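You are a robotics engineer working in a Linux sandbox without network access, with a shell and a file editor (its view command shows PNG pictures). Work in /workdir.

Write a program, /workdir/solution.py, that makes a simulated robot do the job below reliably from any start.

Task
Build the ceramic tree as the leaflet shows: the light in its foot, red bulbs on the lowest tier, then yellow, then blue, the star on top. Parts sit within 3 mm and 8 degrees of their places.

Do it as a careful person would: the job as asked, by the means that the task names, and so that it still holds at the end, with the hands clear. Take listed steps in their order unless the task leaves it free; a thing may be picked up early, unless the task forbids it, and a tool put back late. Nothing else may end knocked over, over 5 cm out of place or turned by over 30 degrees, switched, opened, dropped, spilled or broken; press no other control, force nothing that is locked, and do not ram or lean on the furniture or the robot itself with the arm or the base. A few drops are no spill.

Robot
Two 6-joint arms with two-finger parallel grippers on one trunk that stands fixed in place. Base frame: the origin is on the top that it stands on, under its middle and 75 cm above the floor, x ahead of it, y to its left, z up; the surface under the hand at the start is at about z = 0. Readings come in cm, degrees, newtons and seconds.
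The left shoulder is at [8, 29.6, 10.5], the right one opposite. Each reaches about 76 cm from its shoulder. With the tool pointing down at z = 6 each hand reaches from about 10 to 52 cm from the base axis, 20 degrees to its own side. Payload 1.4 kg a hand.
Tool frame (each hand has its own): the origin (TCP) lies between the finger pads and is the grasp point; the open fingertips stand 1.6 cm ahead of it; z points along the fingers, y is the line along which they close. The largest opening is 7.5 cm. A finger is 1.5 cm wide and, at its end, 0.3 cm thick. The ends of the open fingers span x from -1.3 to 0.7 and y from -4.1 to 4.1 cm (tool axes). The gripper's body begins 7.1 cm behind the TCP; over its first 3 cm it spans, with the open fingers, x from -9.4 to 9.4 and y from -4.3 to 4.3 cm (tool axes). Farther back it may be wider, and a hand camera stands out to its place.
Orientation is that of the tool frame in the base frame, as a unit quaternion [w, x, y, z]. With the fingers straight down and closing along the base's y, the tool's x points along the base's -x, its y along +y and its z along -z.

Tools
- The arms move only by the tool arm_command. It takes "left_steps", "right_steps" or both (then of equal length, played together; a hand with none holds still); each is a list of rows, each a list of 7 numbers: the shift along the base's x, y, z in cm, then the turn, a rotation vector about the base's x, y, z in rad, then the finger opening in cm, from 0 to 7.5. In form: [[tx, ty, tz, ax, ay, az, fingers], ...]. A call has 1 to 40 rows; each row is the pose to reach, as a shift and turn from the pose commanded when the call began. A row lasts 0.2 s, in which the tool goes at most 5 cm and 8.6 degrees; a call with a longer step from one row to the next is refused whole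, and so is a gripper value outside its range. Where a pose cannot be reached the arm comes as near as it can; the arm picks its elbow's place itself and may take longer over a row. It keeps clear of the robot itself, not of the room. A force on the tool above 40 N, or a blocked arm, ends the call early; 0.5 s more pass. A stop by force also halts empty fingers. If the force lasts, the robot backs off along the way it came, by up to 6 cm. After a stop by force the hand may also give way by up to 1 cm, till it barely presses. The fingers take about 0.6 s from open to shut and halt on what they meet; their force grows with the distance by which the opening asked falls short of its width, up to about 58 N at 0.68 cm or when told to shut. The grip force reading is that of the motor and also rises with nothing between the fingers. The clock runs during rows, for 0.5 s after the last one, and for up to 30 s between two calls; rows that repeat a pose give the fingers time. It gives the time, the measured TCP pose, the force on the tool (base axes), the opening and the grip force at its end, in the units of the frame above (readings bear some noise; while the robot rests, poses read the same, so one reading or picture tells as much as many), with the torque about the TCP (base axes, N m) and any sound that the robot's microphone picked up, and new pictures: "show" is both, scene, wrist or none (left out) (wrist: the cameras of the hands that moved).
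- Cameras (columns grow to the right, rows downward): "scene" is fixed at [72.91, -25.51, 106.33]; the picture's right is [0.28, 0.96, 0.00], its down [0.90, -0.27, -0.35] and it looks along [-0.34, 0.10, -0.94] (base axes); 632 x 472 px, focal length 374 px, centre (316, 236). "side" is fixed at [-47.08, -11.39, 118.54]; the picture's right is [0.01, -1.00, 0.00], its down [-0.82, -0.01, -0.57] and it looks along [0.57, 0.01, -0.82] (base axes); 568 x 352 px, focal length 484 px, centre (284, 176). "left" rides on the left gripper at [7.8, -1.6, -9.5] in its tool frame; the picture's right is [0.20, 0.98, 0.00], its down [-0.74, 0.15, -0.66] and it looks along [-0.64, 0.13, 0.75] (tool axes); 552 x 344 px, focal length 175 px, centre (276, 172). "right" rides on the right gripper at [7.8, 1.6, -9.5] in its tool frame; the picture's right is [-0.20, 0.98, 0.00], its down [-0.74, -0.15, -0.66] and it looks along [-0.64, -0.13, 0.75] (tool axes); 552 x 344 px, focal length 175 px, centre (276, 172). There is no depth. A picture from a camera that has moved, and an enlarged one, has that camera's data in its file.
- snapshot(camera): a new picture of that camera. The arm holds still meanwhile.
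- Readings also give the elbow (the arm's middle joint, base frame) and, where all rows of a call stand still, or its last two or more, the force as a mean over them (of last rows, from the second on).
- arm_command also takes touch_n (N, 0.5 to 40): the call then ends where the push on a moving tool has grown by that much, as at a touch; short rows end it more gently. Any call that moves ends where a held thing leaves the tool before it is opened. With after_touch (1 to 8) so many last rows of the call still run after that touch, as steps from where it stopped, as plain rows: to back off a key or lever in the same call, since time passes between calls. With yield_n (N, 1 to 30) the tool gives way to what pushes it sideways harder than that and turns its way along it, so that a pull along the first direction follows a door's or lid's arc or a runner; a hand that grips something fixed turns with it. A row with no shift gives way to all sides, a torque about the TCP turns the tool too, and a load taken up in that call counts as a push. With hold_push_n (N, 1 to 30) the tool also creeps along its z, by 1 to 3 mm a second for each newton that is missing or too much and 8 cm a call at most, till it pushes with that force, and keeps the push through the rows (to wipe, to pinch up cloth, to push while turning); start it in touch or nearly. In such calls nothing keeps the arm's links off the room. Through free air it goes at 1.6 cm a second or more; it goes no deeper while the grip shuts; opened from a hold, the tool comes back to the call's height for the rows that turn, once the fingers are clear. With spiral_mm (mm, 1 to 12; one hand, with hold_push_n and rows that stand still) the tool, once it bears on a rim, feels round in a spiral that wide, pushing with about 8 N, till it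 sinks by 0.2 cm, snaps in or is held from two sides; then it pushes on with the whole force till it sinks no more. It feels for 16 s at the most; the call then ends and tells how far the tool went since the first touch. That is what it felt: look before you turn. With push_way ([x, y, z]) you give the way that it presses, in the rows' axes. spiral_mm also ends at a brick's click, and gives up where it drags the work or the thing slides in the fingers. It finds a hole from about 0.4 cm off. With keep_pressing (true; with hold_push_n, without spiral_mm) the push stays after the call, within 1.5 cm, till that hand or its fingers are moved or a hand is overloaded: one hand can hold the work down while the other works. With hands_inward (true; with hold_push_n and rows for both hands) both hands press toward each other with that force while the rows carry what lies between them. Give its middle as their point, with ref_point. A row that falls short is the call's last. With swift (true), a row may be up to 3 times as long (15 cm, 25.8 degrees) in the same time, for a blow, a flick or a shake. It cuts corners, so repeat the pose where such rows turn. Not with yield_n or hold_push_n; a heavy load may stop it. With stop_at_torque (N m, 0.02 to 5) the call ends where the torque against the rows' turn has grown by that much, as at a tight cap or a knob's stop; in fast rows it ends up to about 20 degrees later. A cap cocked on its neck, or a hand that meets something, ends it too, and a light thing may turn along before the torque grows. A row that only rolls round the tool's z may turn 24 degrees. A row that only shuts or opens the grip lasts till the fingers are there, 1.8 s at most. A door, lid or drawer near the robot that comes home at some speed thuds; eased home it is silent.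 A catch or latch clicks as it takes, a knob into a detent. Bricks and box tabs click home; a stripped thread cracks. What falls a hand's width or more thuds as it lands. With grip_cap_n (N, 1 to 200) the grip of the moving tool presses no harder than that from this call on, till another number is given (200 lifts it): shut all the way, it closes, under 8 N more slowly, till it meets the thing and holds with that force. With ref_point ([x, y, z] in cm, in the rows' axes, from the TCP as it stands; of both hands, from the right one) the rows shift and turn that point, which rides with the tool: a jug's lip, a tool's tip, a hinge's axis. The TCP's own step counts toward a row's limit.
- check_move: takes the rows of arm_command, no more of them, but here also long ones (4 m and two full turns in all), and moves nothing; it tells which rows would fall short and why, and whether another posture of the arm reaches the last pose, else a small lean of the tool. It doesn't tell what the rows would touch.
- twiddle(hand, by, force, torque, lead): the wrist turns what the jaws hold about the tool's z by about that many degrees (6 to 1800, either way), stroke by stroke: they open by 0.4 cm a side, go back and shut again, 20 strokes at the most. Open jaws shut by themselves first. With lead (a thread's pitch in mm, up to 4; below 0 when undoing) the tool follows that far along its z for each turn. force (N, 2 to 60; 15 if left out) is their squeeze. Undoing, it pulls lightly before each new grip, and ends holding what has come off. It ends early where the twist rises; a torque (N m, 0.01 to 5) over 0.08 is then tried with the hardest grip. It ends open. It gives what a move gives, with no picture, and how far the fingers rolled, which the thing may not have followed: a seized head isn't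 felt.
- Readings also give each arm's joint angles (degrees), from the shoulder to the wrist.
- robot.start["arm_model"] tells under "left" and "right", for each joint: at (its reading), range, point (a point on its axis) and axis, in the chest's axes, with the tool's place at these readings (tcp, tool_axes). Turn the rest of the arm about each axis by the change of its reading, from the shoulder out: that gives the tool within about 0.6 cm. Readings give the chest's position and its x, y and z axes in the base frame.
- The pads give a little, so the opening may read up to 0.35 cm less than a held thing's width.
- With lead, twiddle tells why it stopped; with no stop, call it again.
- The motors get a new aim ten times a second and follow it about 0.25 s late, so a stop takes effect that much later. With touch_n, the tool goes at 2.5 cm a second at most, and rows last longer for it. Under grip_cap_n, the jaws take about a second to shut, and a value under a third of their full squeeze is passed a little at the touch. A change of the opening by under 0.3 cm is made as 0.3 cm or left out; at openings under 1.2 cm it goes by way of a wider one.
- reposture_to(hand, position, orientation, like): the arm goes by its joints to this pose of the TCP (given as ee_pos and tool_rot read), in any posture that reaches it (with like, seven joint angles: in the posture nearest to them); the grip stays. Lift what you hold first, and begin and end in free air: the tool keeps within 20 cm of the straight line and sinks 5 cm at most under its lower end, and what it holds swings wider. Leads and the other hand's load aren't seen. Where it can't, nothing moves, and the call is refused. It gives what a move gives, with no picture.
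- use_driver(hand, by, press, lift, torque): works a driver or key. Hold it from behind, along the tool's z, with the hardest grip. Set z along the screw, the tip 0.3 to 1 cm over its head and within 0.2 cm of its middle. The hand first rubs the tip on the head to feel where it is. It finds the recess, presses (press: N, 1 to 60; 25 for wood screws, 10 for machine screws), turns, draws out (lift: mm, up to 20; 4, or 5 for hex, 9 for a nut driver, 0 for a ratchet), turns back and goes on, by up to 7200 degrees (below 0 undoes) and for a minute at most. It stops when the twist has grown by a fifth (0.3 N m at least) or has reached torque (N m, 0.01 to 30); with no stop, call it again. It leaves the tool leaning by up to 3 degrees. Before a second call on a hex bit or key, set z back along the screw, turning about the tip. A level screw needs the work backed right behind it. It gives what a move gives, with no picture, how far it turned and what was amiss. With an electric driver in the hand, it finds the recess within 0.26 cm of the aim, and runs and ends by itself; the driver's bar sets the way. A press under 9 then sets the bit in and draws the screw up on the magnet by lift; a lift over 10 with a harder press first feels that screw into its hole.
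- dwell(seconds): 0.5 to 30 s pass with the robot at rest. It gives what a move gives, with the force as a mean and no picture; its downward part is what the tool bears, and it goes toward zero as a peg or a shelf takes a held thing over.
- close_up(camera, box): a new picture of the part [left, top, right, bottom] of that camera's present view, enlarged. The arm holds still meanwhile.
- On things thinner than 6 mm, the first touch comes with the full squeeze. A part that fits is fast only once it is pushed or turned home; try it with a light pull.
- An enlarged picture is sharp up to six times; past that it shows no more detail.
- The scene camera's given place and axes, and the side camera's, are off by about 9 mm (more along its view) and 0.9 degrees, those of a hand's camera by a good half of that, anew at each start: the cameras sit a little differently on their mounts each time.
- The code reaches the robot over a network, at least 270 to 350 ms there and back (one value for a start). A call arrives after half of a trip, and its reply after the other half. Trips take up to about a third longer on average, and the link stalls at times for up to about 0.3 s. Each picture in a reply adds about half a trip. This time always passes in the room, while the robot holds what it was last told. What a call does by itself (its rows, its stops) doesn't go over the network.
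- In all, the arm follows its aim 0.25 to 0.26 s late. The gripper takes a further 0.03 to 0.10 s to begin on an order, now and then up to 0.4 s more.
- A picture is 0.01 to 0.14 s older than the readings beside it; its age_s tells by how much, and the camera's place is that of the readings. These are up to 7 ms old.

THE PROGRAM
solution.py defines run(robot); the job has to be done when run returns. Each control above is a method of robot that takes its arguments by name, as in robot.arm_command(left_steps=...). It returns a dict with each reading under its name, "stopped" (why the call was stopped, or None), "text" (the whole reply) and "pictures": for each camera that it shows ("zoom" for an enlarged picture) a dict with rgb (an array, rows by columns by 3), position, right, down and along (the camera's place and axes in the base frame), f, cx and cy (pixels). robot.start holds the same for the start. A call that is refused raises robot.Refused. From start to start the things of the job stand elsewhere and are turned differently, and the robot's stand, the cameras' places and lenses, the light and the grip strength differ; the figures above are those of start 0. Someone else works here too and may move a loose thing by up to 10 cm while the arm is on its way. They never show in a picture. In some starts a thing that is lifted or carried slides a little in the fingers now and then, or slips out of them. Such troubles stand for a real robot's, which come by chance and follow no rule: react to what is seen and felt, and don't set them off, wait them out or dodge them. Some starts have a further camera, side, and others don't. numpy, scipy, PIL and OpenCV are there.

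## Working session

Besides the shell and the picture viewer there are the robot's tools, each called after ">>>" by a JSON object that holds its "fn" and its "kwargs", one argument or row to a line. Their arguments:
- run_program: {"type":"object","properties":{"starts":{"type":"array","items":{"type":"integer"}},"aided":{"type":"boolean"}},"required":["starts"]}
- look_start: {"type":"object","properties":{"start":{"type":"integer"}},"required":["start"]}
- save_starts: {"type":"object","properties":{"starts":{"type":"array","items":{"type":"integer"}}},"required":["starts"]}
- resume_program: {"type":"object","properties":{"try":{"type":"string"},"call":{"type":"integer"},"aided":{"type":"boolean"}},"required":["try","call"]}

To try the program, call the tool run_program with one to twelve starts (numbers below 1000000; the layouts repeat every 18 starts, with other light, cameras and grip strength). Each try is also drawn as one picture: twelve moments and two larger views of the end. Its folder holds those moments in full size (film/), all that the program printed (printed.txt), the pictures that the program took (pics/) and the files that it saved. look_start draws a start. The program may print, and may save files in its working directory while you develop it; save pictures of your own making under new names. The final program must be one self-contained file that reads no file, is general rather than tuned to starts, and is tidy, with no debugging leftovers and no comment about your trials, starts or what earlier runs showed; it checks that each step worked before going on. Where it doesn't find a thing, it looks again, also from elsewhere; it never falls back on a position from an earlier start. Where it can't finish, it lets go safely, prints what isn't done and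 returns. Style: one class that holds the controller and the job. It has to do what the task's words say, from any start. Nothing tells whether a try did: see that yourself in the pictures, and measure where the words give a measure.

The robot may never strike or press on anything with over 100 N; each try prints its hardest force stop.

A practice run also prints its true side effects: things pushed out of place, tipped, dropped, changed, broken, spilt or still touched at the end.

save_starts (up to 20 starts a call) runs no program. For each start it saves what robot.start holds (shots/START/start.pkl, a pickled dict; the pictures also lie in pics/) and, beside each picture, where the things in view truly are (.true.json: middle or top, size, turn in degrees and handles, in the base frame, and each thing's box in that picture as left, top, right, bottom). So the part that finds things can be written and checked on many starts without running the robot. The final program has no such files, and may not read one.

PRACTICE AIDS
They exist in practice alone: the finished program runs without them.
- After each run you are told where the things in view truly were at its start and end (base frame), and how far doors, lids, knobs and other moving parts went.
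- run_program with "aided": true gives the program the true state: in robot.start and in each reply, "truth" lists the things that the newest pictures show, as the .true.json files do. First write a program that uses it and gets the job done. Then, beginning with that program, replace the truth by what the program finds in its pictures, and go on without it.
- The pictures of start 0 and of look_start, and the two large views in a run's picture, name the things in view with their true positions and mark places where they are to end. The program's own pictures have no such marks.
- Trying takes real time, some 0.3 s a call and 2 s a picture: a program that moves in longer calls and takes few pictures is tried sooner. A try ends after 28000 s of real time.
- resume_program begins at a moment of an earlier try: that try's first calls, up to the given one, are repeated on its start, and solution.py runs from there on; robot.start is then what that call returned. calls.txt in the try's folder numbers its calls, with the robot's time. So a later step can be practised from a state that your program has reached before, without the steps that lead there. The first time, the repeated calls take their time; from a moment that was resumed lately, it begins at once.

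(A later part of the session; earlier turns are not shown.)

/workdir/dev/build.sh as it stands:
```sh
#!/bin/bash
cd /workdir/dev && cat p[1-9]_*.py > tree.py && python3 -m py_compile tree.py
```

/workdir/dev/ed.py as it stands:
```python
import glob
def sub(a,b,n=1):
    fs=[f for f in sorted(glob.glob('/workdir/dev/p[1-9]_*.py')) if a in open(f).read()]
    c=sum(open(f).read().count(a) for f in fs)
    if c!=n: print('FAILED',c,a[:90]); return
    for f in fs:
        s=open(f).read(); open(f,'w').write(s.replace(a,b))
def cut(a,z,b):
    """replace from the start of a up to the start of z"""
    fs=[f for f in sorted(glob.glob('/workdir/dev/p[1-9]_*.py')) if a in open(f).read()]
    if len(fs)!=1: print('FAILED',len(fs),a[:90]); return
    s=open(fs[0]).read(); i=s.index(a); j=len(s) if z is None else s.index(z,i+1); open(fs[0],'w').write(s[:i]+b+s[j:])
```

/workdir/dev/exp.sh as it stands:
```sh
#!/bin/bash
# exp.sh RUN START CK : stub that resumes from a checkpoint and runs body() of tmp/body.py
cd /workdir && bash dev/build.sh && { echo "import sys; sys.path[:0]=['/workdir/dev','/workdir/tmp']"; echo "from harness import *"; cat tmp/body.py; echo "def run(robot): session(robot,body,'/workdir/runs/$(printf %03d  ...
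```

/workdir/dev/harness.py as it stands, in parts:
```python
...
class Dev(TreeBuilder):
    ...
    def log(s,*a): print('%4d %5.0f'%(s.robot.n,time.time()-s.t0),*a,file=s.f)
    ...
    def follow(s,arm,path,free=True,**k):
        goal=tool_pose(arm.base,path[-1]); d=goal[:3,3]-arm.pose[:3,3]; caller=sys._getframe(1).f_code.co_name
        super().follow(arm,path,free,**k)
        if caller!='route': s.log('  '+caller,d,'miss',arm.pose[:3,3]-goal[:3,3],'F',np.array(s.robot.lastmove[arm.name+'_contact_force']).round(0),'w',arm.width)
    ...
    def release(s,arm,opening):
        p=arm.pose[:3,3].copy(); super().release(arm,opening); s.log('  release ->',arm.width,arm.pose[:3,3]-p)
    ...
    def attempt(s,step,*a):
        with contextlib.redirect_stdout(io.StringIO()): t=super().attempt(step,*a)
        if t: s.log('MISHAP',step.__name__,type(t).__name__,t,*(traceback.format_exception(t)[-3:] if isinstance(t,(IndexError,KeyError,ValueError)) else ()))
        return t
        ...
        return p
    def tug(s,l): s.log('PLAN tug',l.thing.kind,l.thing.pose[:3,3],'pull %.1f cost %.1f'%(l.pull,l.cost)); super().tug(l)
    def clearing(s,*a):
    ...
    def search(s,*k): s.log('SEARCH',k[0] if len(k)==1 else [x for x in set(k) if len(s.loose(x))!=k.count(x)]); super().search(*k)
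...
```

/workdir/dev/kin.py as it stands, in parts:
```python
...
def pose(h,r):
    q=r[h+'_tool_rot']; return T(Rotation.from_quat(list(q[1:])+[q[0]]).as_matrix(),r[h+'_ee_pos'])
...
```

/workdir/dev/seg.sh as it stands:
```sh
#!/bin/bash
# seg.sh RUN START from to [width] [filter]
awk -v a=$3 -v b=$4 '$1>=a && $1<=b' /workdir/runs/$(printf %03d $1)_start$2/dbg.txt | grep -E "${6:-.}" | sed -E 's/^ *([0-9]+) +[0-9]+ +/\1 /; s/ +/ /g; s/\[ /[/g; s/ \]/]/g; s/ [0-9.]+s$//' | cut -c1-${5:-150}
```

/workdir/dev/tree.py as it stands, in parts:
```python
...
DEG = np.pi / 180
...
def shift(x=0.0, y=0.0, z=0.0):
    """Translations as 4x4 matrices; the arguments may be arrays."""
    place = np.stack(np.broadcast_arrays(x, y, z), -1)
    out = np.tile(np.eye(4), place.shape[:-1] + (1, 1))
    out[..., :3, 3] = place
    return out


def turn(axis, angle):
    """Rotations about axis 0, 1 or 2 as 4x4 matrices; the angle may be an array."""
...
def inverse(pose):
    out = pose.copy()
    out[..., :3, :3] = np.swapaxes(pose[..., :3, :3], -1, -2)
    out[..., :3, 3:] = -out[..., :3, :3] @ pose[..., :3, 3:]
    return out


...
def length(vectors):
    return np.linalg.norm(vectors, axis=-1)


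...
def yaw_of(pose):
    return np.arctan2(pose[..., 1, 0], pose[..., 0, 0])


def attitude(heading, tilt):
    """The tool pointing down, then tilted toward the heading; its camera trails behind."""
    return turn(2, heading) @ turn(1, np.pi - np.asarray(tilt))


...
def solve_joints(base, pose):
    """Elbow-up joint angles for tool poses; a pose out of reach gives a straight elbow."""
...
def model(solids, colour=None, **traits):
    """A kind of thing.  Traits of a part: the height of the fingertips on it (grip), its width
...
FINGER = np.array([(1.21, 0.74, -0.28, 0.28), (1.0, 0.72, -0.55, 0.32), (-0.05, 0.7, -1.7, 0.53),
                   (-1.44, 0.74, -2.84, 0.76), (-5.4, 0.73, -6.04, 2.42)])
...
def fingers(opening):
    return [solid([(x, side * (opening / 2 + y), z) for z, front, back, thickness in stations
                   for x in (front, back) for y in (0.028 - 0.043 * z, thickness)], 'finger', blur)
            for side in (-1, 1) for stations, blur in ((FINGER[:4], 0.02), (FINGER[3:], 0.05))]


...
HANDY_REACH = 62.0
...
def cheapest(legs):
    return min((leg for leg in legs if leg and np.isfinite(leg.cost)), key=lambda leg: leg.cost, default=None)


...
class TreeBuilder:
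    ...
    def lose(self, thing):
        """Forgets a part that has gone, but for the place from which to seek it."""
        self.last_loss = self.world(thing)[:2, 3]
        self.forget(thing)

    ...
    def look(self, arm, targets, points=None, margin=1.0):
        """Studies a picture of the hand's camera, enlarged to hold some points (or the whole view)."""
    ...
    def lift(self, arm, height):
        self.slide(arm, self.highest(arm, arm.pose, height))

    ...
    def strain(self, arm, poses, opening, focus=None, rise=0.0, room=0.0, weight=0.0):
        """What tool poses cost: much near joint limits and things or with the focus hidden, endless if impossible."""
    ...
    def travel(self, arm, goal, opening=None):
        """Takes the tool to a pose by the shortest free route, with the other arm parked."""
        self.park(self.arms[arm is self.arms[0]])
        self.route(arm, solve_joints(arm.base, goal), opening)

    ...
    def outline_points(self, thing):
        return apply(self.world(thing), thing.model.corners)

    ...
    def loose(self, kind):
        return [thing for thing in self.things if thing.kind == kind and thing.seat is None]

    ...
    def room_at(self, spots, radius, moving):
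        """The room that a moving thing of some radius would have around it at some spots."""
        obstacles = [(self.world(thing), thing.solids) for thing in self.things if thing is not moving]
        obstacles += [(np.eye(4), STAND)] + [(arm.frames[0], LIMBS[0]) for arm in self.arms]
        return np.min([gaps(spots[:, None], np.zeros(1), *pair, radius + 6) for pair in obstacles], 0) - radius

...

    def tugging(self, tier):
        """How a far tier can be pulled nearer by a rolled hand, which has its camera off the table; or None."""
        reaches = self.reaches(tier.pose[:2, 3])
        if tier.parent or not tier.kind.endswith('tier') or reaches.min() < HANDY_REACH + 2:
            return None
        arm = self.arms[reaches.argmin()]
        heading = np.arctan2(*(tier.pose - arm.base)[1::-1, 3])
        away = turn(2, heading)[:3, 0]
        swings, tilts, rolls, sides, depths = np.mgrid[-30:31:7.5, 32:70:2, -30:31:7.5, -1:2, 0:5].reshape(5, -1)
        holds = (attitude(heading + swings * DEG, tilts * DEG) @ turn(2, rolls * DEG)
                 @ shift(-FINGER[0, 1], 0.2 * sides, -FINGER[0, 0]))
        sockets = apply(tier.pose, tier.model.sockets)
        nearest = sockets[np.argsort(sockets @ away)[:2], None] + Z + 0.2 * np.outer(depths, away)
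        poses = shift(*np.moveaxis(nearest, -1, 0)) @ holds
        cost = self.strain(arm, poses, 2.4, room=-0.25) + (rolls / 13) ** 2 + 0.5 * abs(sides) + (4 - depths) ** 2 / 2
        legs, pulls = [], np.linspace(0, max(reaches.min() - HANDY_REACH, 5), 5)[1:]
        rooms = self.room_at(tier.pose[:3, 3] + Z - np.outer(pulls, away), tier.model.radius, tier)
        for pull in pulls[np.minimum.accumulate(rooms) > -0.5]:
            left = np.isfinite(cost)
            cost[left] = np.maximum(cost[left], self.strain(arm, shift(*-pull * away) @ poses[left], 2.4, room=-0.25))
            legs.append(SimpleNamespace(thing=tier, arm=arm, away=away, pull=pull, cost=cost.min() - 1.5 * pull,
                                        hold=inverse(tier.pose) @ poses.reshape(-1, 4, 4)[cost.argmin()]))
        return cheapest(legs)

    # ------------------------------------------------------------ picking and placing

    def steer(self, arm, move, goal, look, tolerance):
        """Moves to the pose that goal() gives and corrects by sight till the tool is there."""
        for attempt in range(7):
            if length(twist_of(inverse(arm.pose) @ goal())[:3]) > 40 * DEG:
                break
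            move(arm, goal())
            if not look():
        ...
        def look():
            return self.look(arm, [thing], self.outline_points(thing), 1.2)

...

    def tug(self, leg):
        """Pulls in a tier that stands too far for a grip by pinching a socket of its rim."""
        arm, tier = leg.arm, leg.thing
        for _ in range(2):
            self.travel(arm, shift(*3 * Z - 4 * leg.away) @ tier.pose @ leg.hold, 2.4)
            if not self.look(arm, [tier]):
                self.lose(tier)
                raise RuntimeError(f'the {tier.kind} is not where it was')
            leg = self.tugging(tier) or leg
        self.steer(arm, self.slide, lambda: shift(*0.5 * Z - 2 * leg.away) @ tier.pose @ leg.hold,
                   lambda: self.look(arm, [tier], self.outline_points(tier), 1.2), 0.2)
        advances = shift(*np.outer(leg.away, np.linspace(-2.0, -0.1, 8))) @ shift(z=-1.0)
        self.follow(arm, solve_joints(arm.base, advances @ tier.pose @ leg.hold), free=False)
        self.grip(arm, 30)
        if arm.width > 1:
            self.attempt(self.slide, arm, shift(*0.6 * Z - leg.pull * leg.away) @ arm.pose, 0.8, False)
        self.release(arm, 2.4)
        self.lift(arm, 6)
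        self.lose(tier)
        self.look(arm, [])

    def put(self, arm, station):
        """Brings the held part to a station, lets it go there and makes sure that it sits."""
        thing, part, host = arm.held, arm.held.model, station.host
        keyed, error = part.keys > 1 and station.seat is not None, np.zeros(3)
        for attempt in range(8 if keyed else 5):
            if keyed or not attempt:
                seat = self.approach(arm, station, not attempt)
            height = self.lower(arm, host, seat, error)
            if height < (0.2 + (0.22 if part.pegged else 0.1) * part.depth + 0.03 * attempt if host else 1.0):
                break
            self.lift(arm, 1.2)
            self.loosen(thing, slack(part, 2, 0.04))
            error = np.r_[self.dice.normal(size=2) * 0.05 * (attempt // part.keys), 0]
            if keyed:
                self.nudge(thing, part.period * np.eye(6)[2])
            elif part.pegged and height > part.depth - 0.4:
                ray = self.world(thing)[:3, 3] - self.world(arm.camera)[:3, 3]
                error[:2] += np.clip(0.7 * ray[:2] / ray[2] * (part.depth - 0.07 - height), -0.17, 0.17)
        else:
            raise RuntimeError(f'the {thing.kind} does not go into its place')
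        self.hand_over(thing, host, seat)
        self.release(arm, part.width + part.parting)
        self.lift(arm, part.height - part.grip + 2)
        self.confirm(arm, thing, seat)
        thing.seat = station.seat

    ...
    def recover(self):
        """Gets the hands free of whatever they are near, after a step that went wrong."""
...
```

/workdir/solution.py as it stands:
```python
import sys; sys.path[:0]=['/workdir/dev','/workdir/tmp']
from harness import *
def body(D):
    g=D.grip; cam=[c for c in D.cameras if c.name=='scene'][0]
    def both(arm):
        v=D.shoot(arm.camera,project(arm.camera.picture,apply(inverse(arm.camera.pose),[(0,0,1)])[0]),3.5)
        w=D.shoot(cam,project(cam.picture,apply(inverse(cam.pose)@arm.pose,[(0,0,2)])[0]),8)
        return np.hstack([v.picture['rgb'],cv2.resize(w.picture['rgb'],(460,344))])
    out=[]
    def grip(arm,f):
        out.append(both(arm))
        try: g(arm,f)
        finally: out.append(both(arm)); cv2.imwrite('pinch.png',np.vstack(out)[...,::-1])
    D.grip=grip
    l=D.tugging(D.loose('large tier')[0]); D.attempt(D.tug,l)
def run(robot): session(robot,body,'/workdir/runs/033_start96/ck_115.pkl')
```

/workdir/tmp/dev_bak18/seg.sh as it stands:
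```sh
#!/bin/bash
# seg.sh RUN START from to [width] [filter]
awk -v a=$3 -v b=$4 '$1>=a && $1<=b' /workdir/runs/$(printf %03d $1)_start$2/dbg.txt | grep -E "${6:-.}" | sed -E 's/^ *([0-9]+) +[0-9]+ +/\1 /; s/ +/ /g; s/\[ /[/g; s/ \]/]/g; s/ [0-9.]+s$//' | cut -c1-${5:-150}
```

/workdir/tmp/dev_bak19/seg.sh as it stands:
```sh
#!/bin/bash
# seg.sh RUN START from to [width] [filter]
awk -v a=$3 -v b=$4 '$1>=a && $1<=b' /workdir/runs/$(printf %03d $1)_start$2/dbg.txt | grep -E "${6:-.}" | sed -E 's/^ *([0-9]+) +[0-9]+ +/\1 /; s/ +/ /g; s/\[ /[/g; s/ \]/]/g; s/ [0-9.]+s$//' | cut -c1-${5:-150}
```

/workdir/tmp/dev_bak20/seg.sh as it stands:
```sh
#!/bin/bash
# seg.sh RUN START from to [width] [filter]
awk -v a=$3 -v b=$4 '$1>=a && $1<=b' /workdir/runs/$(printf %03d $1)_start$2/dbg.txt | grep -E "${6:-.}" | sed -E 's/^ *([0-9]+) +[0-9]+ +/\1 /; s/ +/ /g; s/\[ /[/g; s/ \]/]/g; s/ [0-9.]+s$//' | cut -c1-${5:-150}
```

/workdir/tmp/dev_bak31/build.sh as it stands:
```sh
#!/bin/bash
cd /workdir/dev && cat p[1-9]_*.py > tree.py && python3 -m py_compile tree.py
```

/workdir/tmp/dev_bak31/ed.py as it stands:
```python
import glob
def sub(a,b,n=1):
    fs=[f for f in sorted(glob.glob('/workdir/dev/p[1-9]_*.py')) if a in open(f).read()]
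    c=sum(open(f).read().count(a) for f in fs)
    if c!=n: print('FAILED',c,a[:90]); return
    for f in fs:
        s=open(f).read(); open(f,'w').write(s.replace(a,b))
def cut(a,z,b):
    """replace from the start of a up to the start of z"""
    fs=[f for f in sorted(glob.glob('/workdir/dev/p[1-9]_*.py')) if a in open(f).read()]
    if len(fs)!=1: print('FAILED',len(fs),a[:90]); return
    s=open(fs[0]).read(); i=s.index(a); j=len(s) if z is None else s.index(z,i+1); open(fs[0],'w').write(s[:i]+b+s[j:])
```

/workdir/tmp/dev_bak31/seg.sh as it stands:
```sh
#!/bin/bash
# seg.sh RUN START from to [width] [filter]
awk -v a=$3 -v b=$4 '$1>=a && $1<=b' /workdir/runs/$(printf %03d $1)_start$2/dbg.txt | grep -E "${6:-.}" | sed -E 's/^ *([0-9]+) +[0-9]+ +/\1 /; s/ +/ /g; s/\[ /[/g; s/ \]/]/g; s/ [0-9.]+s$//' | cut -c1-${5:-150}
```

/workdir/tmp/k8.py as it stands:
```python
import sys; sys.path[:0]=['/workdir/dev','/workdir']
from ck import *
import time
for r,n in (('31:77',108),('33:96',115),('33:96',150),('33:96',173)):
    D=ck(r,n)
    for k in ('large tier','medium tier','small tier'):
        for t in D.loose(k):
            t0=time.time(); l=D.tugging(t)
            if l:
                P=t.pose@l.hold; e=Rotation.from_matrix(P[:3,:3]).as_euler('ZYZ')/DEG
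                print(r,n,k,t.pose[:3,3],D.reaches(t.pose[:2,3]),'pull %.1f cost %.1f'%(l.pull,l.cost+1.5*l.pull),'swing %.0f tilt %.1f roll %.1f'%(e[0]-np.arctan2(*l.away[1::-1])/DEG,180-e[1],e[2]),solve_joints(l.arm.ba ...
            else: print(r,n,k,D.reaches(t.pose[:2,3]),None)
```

View /workdir/runs/040_start96/pinch.png

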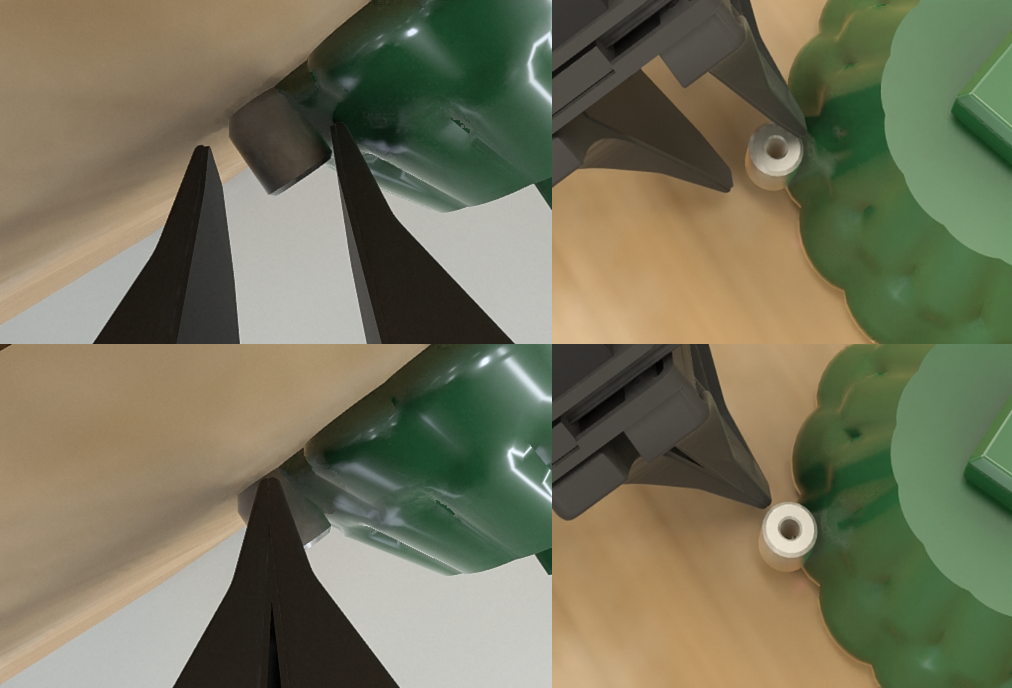

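```bash
cd /workdir/dev; python3 - <<'E'
from ed import *
cut("    def tugging(self, tier):","    # ------------------------------------------------------------ picking",'''    def tugging(self, tier):
        """How a hand can work on the nearest socket of a tier that stands too far for a grip, or None.

        It pinches the socket and pulls; one that lies too far aside is first swept round with shut fingers.
        """
        reaches = self.reaches(tier.pose[:2, 3])
        if tier.parent or not tier.kind.endswith('tier') or reaches.min() < HANDY_REACH + 2:
            return None
        arm, legs = self.arms[reaches.argmin()], []
        heading = np.arctan2(*(tier.pose - arm.base)[1::-1, 3])
        away, left = turn(2, heading)[:3, :2].T
        socket = min(tier.model.sockets @ tier.pose[:3, :3].T, key=lambda socket: socket @ away)
        opening, point, stroke = 2.4, socket, -max(reaches.min() - HANDY_REACH, 5) * away
        if abs(aside := socket @ left) > 0.45 * length(socket):
            opening, point = 0.0, socket + 1.6 * np.sign(aside) * left
            stroke = -1.6 * aside * left - 0.5 * abs(aside) * away
        swings, tilts, rolls = np.mgrid[-22.5:23:7.5, 31:70:1.5, -45:46:7.5].reshape(3, -1) * DEG
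        holds = attitude(heading + swings, tilts) @ turn(2, rolls) @ shift(-FINGER[0, 1], 0, -FINGER[0, 0])
        poses = shift(*tier.pose[:3, 3] + point + 0.7 * away + Z) @ holds
        cost = self.strain(arm, poses, opening, room=-0.4) + (2 + 10 * opening) * rolls ** 2
        for share in (0.4, 0.6, 0.8, 1.0):
            if self.room_at(tier.pose[None, :3, 3] + Z + share * stroke, tier.model.radius, tier) < -0.5:
                break
            if opening:
                cost = np.maximum(cost, self.strain(arm, shift(*share * stroke) @ poses, opening, room=-0.4))
            legs.append(SimpleNamespace(thing=tier, arm=arm, away=away, opening=opening, stroke=share * stroke,
                                        hold=inverse(tier.pose) @ poses[cost.argmin()], cost=cost.min() - 15 * share))
        return cheapest(legs)

''')
cut("    def tug(self, leg):","    def put(self, arm, station):",'''    def tug(self, leg):
        """Swivels or pulls a far tier by a socket of its rim."""
        arm, tier = leg.arm, leg.thing
        for _ in range(2):
            self.travel(arm, shift(*3 * Z - 4 * leg.away) @ tier.pose @ leg.hold, leg.opening)
            if not self.look(arm, [tier]):
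                self.lose(tier)
                raise RuntimeError(f'the {tier.kind} is not where it was')
            if (fresh := self.tugging(tier)) and fresh.arm is arm and fresh.opening == leg.opening:
                leg = fresh
        self.steer(arm, self.slide, lambda: shift(*0.5 * Z - 2.2 * leg.away) @ tier.pose @ leg.hold,
                   lambda: self.look(arm, [tier], self.outline_points(tier), 1.2), 0.2)
        advances = shift(*np.outer(leg.away, np.linspace(-2.2, 0, 8))) @ shift(z=-0.4 * leg.opening)
        self.follow(arm, solve_joints(arm.base, advances @ tier.pose @ leg.hold), free=False)
        self.attempt(self.grip, arm, 30)
        if arm.width > leg.opening - 1.4:
            self.attempt(self.slide, arm, shift(*0.2 * leg.opening * Z + leg.stroke) @ arm.pose, 0.8, False)
        self.release(arm, leg.opening)
        self.lift(arm, 6)
        self.lose(tier)
        self.look(arm, [])

''')
E
sed -i "s/'pull %.1f cost %.1f'%(l.pull,l.cost)); super/l.opening,l.stroke,'cost %.1f'%l.cost); super/" harness.py
bash build.sh; cd ..; sed -i "s/'pull %.1f cost %.1f'%(l.pull,l.cost+1.5\*l.pull)/l.opening,l.stroke,l.cost+15/" tmp/k8.py; python3 tmp/k8.py | grep -v None
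cat > tmp/body.py <<'E'
def body(D):
    for kind in ('large tier','medium tier'):
        for k in range(4):
            D.search(kind); t=D.loose(kind)[0]; l=D.tugging(t); D.log('AT',kind,t.pose[:3,3],'yaw %.0f'%(yaw_of(t.pose)/DEG),D.reaches(t.pose[:2,3]))
            if not l or D.reaches(t.pose[:2,3]).min()<67: break
            if D.attempt(D.tug,l): D.recover()
E
bash dev/exp.sh 33 96 115
```

```text
Traceback (most recent call last):
  File "<stdin>", line 2, in <module>
  File "/workdir/dev/ed.py", line 12, in cut
    s=open(fs[0]).read(); i=s.index(a); j=len(s) if z is None else s.index(z,i+1); open(fs[0],'w').write(s[:i]+b+s[j:])
                                                                   ~~~~~~~^^^^^^^
ValueError: substring not found
Traceback (most recent call last):
  File "/workdir/tmp/k8.py", line 11, in <module>
    print(r,n,k,t.pose[:3,3],D.reaches(t.pose[:2,3]),l.opening,l.stroke,l.cost+15,'swing %.0f tilt %.1f roll %.1f'%(e[0]-np.arctan2(*l.away[1::-1])/DEG,180-e[1],e[2]),solve_joints(l.arm.base,P)/DEG,min([apply(inverse(P),[s+Z])[0] for s in apply(t.pose,t.model.sockets)],key=length),time.time()-t0)
                                                     ^^^^^^^^^
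AttributeError: 'types.SimpleNamespace' object has no attribute 'opening'
```

>>> {"fn": "resume_program", "kwargs": {
  "try": "033_start96",
  "call": 115
}}

```text
start 96: the program ran to its end; ended at 185 s after 0 calls; force stops 0; side effects: none; picture: runs/041_start96/film.png
truly, at the start (base frame, cm): tree foot middle [53.1, -1.0, 2.8], turned -3.0 degrees; battery light middle [59.9, -12.9, 1.3], turned 119.0 degrees; large tree tier middle [80.0, -9.6, 3.0], turned 14.0 degrees; red peg bulb middle [9.3, -7.4, 1.9], turned 73.0 degrees; red peg bulb middle [31.3, 12.0, 1.9], turned -124.0 degrees; red peg bulb middle [9.8, 15.5, 1.9], turned 26.0 degrees; red peg bulb middle [25.8, 24.5, 1.9], turned -60.0 degrees; medium tree tier middle [69.1, 13.0, 2.8], turned -8.0 degrees; yellow peg bulb middle [31.9, 18.4, 1.9], turned -119.0 degrees; yellow peg bulb middle [65.6, -0.6, 1.9], turned -155.0 degrees; yellow peg bulb middle [29.1, -5.8, 1.9], turned 104.0 degrees; yellow peg bulb middle [16.1, 13.2, 1.9], turned -24.0 degrees; small tree tier middle [28.8, -12.8, 2.6], turned 92.0 degrees; blue peg bulb middle [49.6, -15.5, 1.9], turned -127.0 degrees; blue peg bulb middle [58.2, 8.9, 1.9], turned 84.0 degrees; blue peg bulb middle [26.3, 16.9, 1.9], turned -166.0 degrees
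truly, at the end (base frame, cm): tree foot middle [40.8, -19.8, 2.8], turned 61.0 degrees; battery light middle [40.7, -19.9, 5.7], turned 92.0 degrees; large tree tier middle [80.0, -9.6, 3.0], turned 14.0 degrees; red peg bulb middle [9.3, -7.4, 1.9], turned 73.0 degrees; red peg bulb middle [31.3, 12.0, 1.9], turned -124.0 degrees; red peg bulb middle [9.8, 15.5, 1.9], turned 26.0 degrees; red peg bulb middle [25.8, 24.5, 1.9], turned -60.0 degrees; medium tree tier middle [69.1, 13.0, 2.8], turned -8.0 degrees; yellow peg bulb middle [31.9, 18.4, 1.9], turned -119.0 degrees; yellow peg bulb middle [65.6, -0.6, 1.9], turned -155.0 degrees; yellow peg bulb middle [29.1, -5.8, 1.9], turned 104.0 degrees; yellow peg bulb middle [16.1, 13.2, 1.9], turned -24.0 degrees; small tree tier middle [28.8, -12.8, 2.6], turned 92.0 degrees; blue peg bulb middle [37.0, 3.1, 2.6], turned -65.0 degrees; blue peg bulb middle [58.2, 8.9, 1.9], turned 84.0 degrees; blue peg bulb middle [26.3, 16.9, 1.9], turned -166.0 degrees
EXC AttributeError: 'types.SimpleNamespace' object has no attribute 'opening'
```

```bash
cd /workdir; bash dev/seg.sh 41 96 100 303 150 "AT |PLAN|MISHAP|slide|tug|grip"; bash dev/exp.sh 31 77 108
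```

```text
115 AT large tier [79.22 -9.67 -0.01] yaw 13 [82.48 75.35]
```

>>> {"fn": "resume_program", "kwargs": {
  "try": "031_start77",
  "call": 108
}}

```text
start 77: the program ran to its end; ended at 194 s after 0 calls; force stops 0; side effects: none; picture: runs/042_start77/film.png
truly, at the start (base frame, cm): tree foot middle [58.1, 7.3, 2.8], turned 82.0 degrees; battery light middle [42.7, -18.7, 1.3], turned 138.0 degrees; large tree tier middle [79.3, -15.6, 3.0], turned 14.0 degrees; red peg bulb middle [32.8, -13.8, 1.9], turned -128.0 degrees; red peg bulb middle [21.4, -7.9, 1.9], turned -111.0 degrees; red peg bulb middle [30.2, -9.0, 1.9], turned 7.0 degrees; red peg bulb middle [42.6, 9.6, 1.9], turned 137.0 degrees; medium tree tier middle [80.2, 11.1, 2.8], turned 131.0 degrees; yellow peg bulb middle [32.6, 11.5, 1.9], turned -29.0 degrees; yellow peg bulb middle [49.5, -14.4, 1.9], turned 44.0 degrees; yellow peg bulb middle [53.0, -3.2, 1.9], turned 25.0 degrees; yellow peg bulb middle [47.0, -3.3, 1.9], turned -171.0 degrees; small tree tier middle [24.9, 22.0, 2.6], turned -92.0 degrees; blue peg bulb middle [56.7, 17.7, 1.9], turned -151.0 degrees; blue peg bulb middle [58.1, -15.0, 1.9], turned -67.0 degrees; blue peg bulb middle [14.1, 4.4, 1.9], turned -134.0 degrees
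truly, at the end (base frame, cm): tree foot middle [32.3, -24.4, 2.8], turned 149.0 degrees; battery light middle [32.2, -24.5, 5.7], turned 63.0 degrees; large tree tier middle [79.3, -15.6, 3.0], turned 14.0 degrees; red peg bulb middle [32.8, -13.8, 1.9], turned -128.0 degrees; red peg bulb middle [21.4, -7.9, 1.9], turned -111.0 degrees; red peg bulb middle [30.2, -9.0, 1.9], turned 7.0 degrees; red peg bulb middle [42.6, 9.6, 1.9], turned 137.0 degrees; medium tree tier middle [80.2, 11.1, 2.8], turned 131.0 degrees; yellow peg bulb middle [32.6, 11.5, 1.9], turned -29.0 degrees; yellow peg bulb middle [49.5, -14.4, 1.9], turned 44.0 degrees; yellow peg bulb middle [53.0, -3.2, 1.9], turned 25.0 degrees; yellow peg bulb middle [47.0, -3.3, 1.9], turned -171.0 degrees; small tree tier middle [24.9, 22.0, 2.6], turned -92.0 degrees; blue peg bulb middle [56.7, 17.7, 1.9], turned -151.0 degrees; blue peg bulb middle [58.1, -15.0, 1.9], turned -67.0 degrees; blue peg bulb middle [14.1, 4.4, 1.9], turned -134.0 degrees
EXC AttributeError: 'types.SimpleNamespace' object has no attribute 'opening'
```

```bash
cd /workdir; bash dev/seg.sh 42 77 100 303 150 "AT |PLAN|MISHAP|tug|grip"
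```

```text
108 AT large tier [79.2 -15.06 0.] yaw 14 [86.22 73.71]
```

```bash
cd /workdir/dev; python3 - <<'E'
from ed import *
cut("    def tugging(self, tier):",None,'''    def tugging(self, tier):
        """How a hand can work on the nearest socket of a tier that stands too far for a grip, or None.

        It pinches the socket and pulls; one that lies too far aside is first swept round with shut fingers.
        """
        reaches = self.reaches(tier.pose[:2, 3])
        if tier.parent or not tier.kind.endswith('tier') or reaches.min() < HANDY_REACH + 2:
            return None
        arm, legs = self.arms[reaches.argmin()], []
        heading = np.arctan2(*(tier.pose - arm.base)[1::-1, 3])
        away, left = turn(2, heading)[:3, :2].T
        socket = min(tier.model.sockets @ tier.pose[:3, :3].T, key=lambda socket: socket @ away)
        opening, point, stroke = 2.4, socket, -max(reaches.min() - HANDY_REACH, 5) * away
        if abs(aside := socket @ left) > 0.45 * length(socket):
            opening, point = 0.0, socket + 1.6 * np.sign(aside) * left
            stroke = -1.6 * aside * left - 0.5 * abs(aside) * away
        swings, tilts, rolls = np.mgrid[-22.5:23:7.5, 31:70:1.5, -45:46:7.5].reshape(3, -1) * DEG
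        holds = attitude(heading + swings, tilts) @ turn(2, rolls) @ shift(-FINGER[0, 1], 0, -FINGER[0, 0])
        poses = shift(*tier.pose[:3, 3] + point + 0.7 * away + Z) @ holds
        cost = self.strain(arm, poses, opening, room=-0.4) + (2 + 10 * opening) * rolls ** 2
        for share in (0.4, 0.6, 0.8, 1.0):
            if self.room_at(tier.pose[None, :3, 3] + Z + share * stroke, tier.model.radius, tier) < -0.5:
                break
            if opening:
                cost = np.maximum(cost, self.strain(arm, shift(*share * stroke) @ poses, opening, room=-0.4))
            legs.append(SimpleNamespace(thing=tier, arm=arm, away=away, opening=opening, stroke=share * stroke,
                                        hold=inverse(tier.pose) @ poses[cost.argmin()], cost=cost.min() - 15 * share))
        return cheapest(legs)
''')
cut("    def tug(self, leg):","    def put(self, arm, station):",'''    def tug(self, leg):
        """Swivels or pulls a far tier by a socket of its rim."""
        arm, tier = leg.arm, leg.thing
        for _ in range(2):
            self.travel(arm, shift(*3 * Z - 4 * leg.away) @ tier.pose @ leg.hold, leg.opening)
            if not self.look(arm, [tier]):
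                self.lose(tier)
                raise RuntimeError(f'the {tier.kind} is not where it was')
            if (fresh := self.tugging(tier)) and fresh.arm is arm and fresh.opening == leg.opening:
                leg = fresh
        self.steer(arm, self.slide, lambda: shift(*0.5 * Z - 2.2 * leg.away) @ tier.pose @ leg.hold,
                   lambda: self.look(arm, [tier], self.outline_points(tier), 1.2), 0.2)
        advances = shift(*np.outer(leg.away, np.linspace(-2.2, 0, 8))) @ shift(z=-0.4 * leg.opening)
        self.follow(arm, solve_joints(arm.base, advances @ tier.pose @ leg.hold), free=False)
        self.attempt(self.grip, arm, 30)
        if arm.width > leg.opening - 1.4:
            self.attempt(self.slide, arm, shift(*0.2 * leg.opening * Z + leg.stroke) @ arm.pose, 0.8, False)
        self.release(arm, leg.opening)
        self.lift(arm, 6)
        self.lose(tier)
        self.look(arm, [])

''')
E
bash build.sh; cd ..; python3 tmp/k8.py | grep -v None; bash dev/exp.sh 33 96 115
```

```text
31:77 108 large tier [ 79.2  -15.06   0.  ] [86.22 73.71] 0.0 [-0.85 -8.15 -0.  ] 3.0282656382956326 swing -8 tilt 56.5 roll 22.5 [17.47 64.79 44.3  15.39 11.04 30.44] [ 0.35 -1.65  0.81] 0.13470220565795898
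31:77 108 medium tier [80.09 11.76 -0.  ] [76.47 84.05] 0.0 [-2.92 -4.77 -0.  ] 4.249502946958195 swing 15 tilt 62.5 roll -37.5 [ -9.82  70.54  40.2    7.68  -9.46 -42.54] [ 1.97 -0.78  0.24] 0.02498459815979004
33:96 115 large tier [79.22 -9.67 -0.01] [82.48 75.35] 0.0 [-4.46  6.84  0.  ] 3.754371187261629 swing -15 tilt 58.0 roll 37.5 [ 9.75 68.06 40.37 14.24  7.88 41.92] [2.03 0.73 0.29] 0.03752875328063965
33:96 150 large tier [80.45 -8.82 -0.  ] [83.15 76.73] 0.0 [-0.16 -7.55 -0.  ] 4.263755315743424 swing -7 tilt 61.0 roll 45.0 [20.49 68.24 43.36  8.38 10.56 50.47] [-0.28 -1.35  0.79] 0.028745412826538086
33:96 173 large tier [82.52 -8.55 -0.  ] [84.87 78.78] 0.0 [-0.22 -8.47 -0.  ] 7.352716526890205 swing -8 tilt 65.5 roll 45.0 [20.76 77.07 29.36  9.01 11.4  49.85] [-0.3  -1.33  0.77] 0.015201807022094727
```

```bash
cd /workdir; ls; ls dev; wc -l dev/p*.py; cat solution.py | head -50; cat tmp/body.py
```

```text
__pycache__
dev
mont.py
pics
runs
shots
solution.py
start0
tmp
P.pkl
P2.pkl
P3.pkl
V.pkl
V2.pkl
V3.pkl
__pycache__
base.py
basefit.py
build.sh
cal0.py
cal1.py
cal13.pkl
ck.py
col0.py
crop.py
ed.py
exp.sh
feas.py
final.sh
fing0.py
fit0.py
fit2.py
fit2v.py
fr0.py
fr1.py
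fr2.py
fr3.py
fr4.py
fyaw.py
harness.py
kin.py
layouts.py
leaf0.py
leaf1.py
leaf2.py
leaf3.py
lost.py
mast.py
mast2.py
mis.py
mv0.py
mv1.py
mv2.py
ortho.py
ov.py
p1_geom.py
p2_things.py
p3_filter.py
p4_vision.py
p5_motion.py
p6_job.py
p7_plan.py
p8_hands.py
p9_job.py
rep3.sh
replay.py
res.sh
rexp.py
rexp.sh
seg.sh
sfit.py
sfit_fing.py
sfit_fing2.py
sfit_parts.py
sfit_parts2.py
shapes0.py
sitecost.py
stack.py
stub.sh
sview.py
t_off.py
t_start.py
tips.py
tree.py
   379 dev/p1_geom.py
   266 dev/p2_things.py
   223 dev/p3_filter.py
   316 dev/p4_vision.py
   190 dev/p5_motion.py
   114 dev/p6_job.py
   133 dev/p7_plan.py
   182 dev/p8_hands.py
   200 dev/p9_job.py
  2003 total
import sys; sys.path[:0]=['/workdir/dev','/workdir/tmp']
from harness import *
def body(D):
    for kind in ('large tier','medium tier'):
        for k in range(4):
            D.search(kind); t=D.loose(kind)[0]; l=D.tugging(t); D.log('AT',kind,t.pose[:3,3],'yaw %.0f'%(yaw_of(t.pose)/DEG),D.reaches(t.pose[:2,3]))
            if not l or D.reaches(t.pose[:2,3]).min()<67: break
            if D.attempt(D.tug,l): D.recover()
def run(robot): session(robot,body,'/workdir/runs/033_start96/ck_115.pkl')
def body(D):
    for kind in ('large tier','medium tier'):
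        for k in range(4):
            D.search(kind); t=D.loose(kind)[0]; l=D.tugging(t); D.log('AT',kind,t.pose[:3,3],'yaw %.0f'%(yaw_of(t.pose)/DEG),D.reaches(t.pose[:2,3]))
            if not l or D.reaches(t.pose[:2,3]).min()<67: break
            if D.attempt(D.tug,l): D.recover()
```

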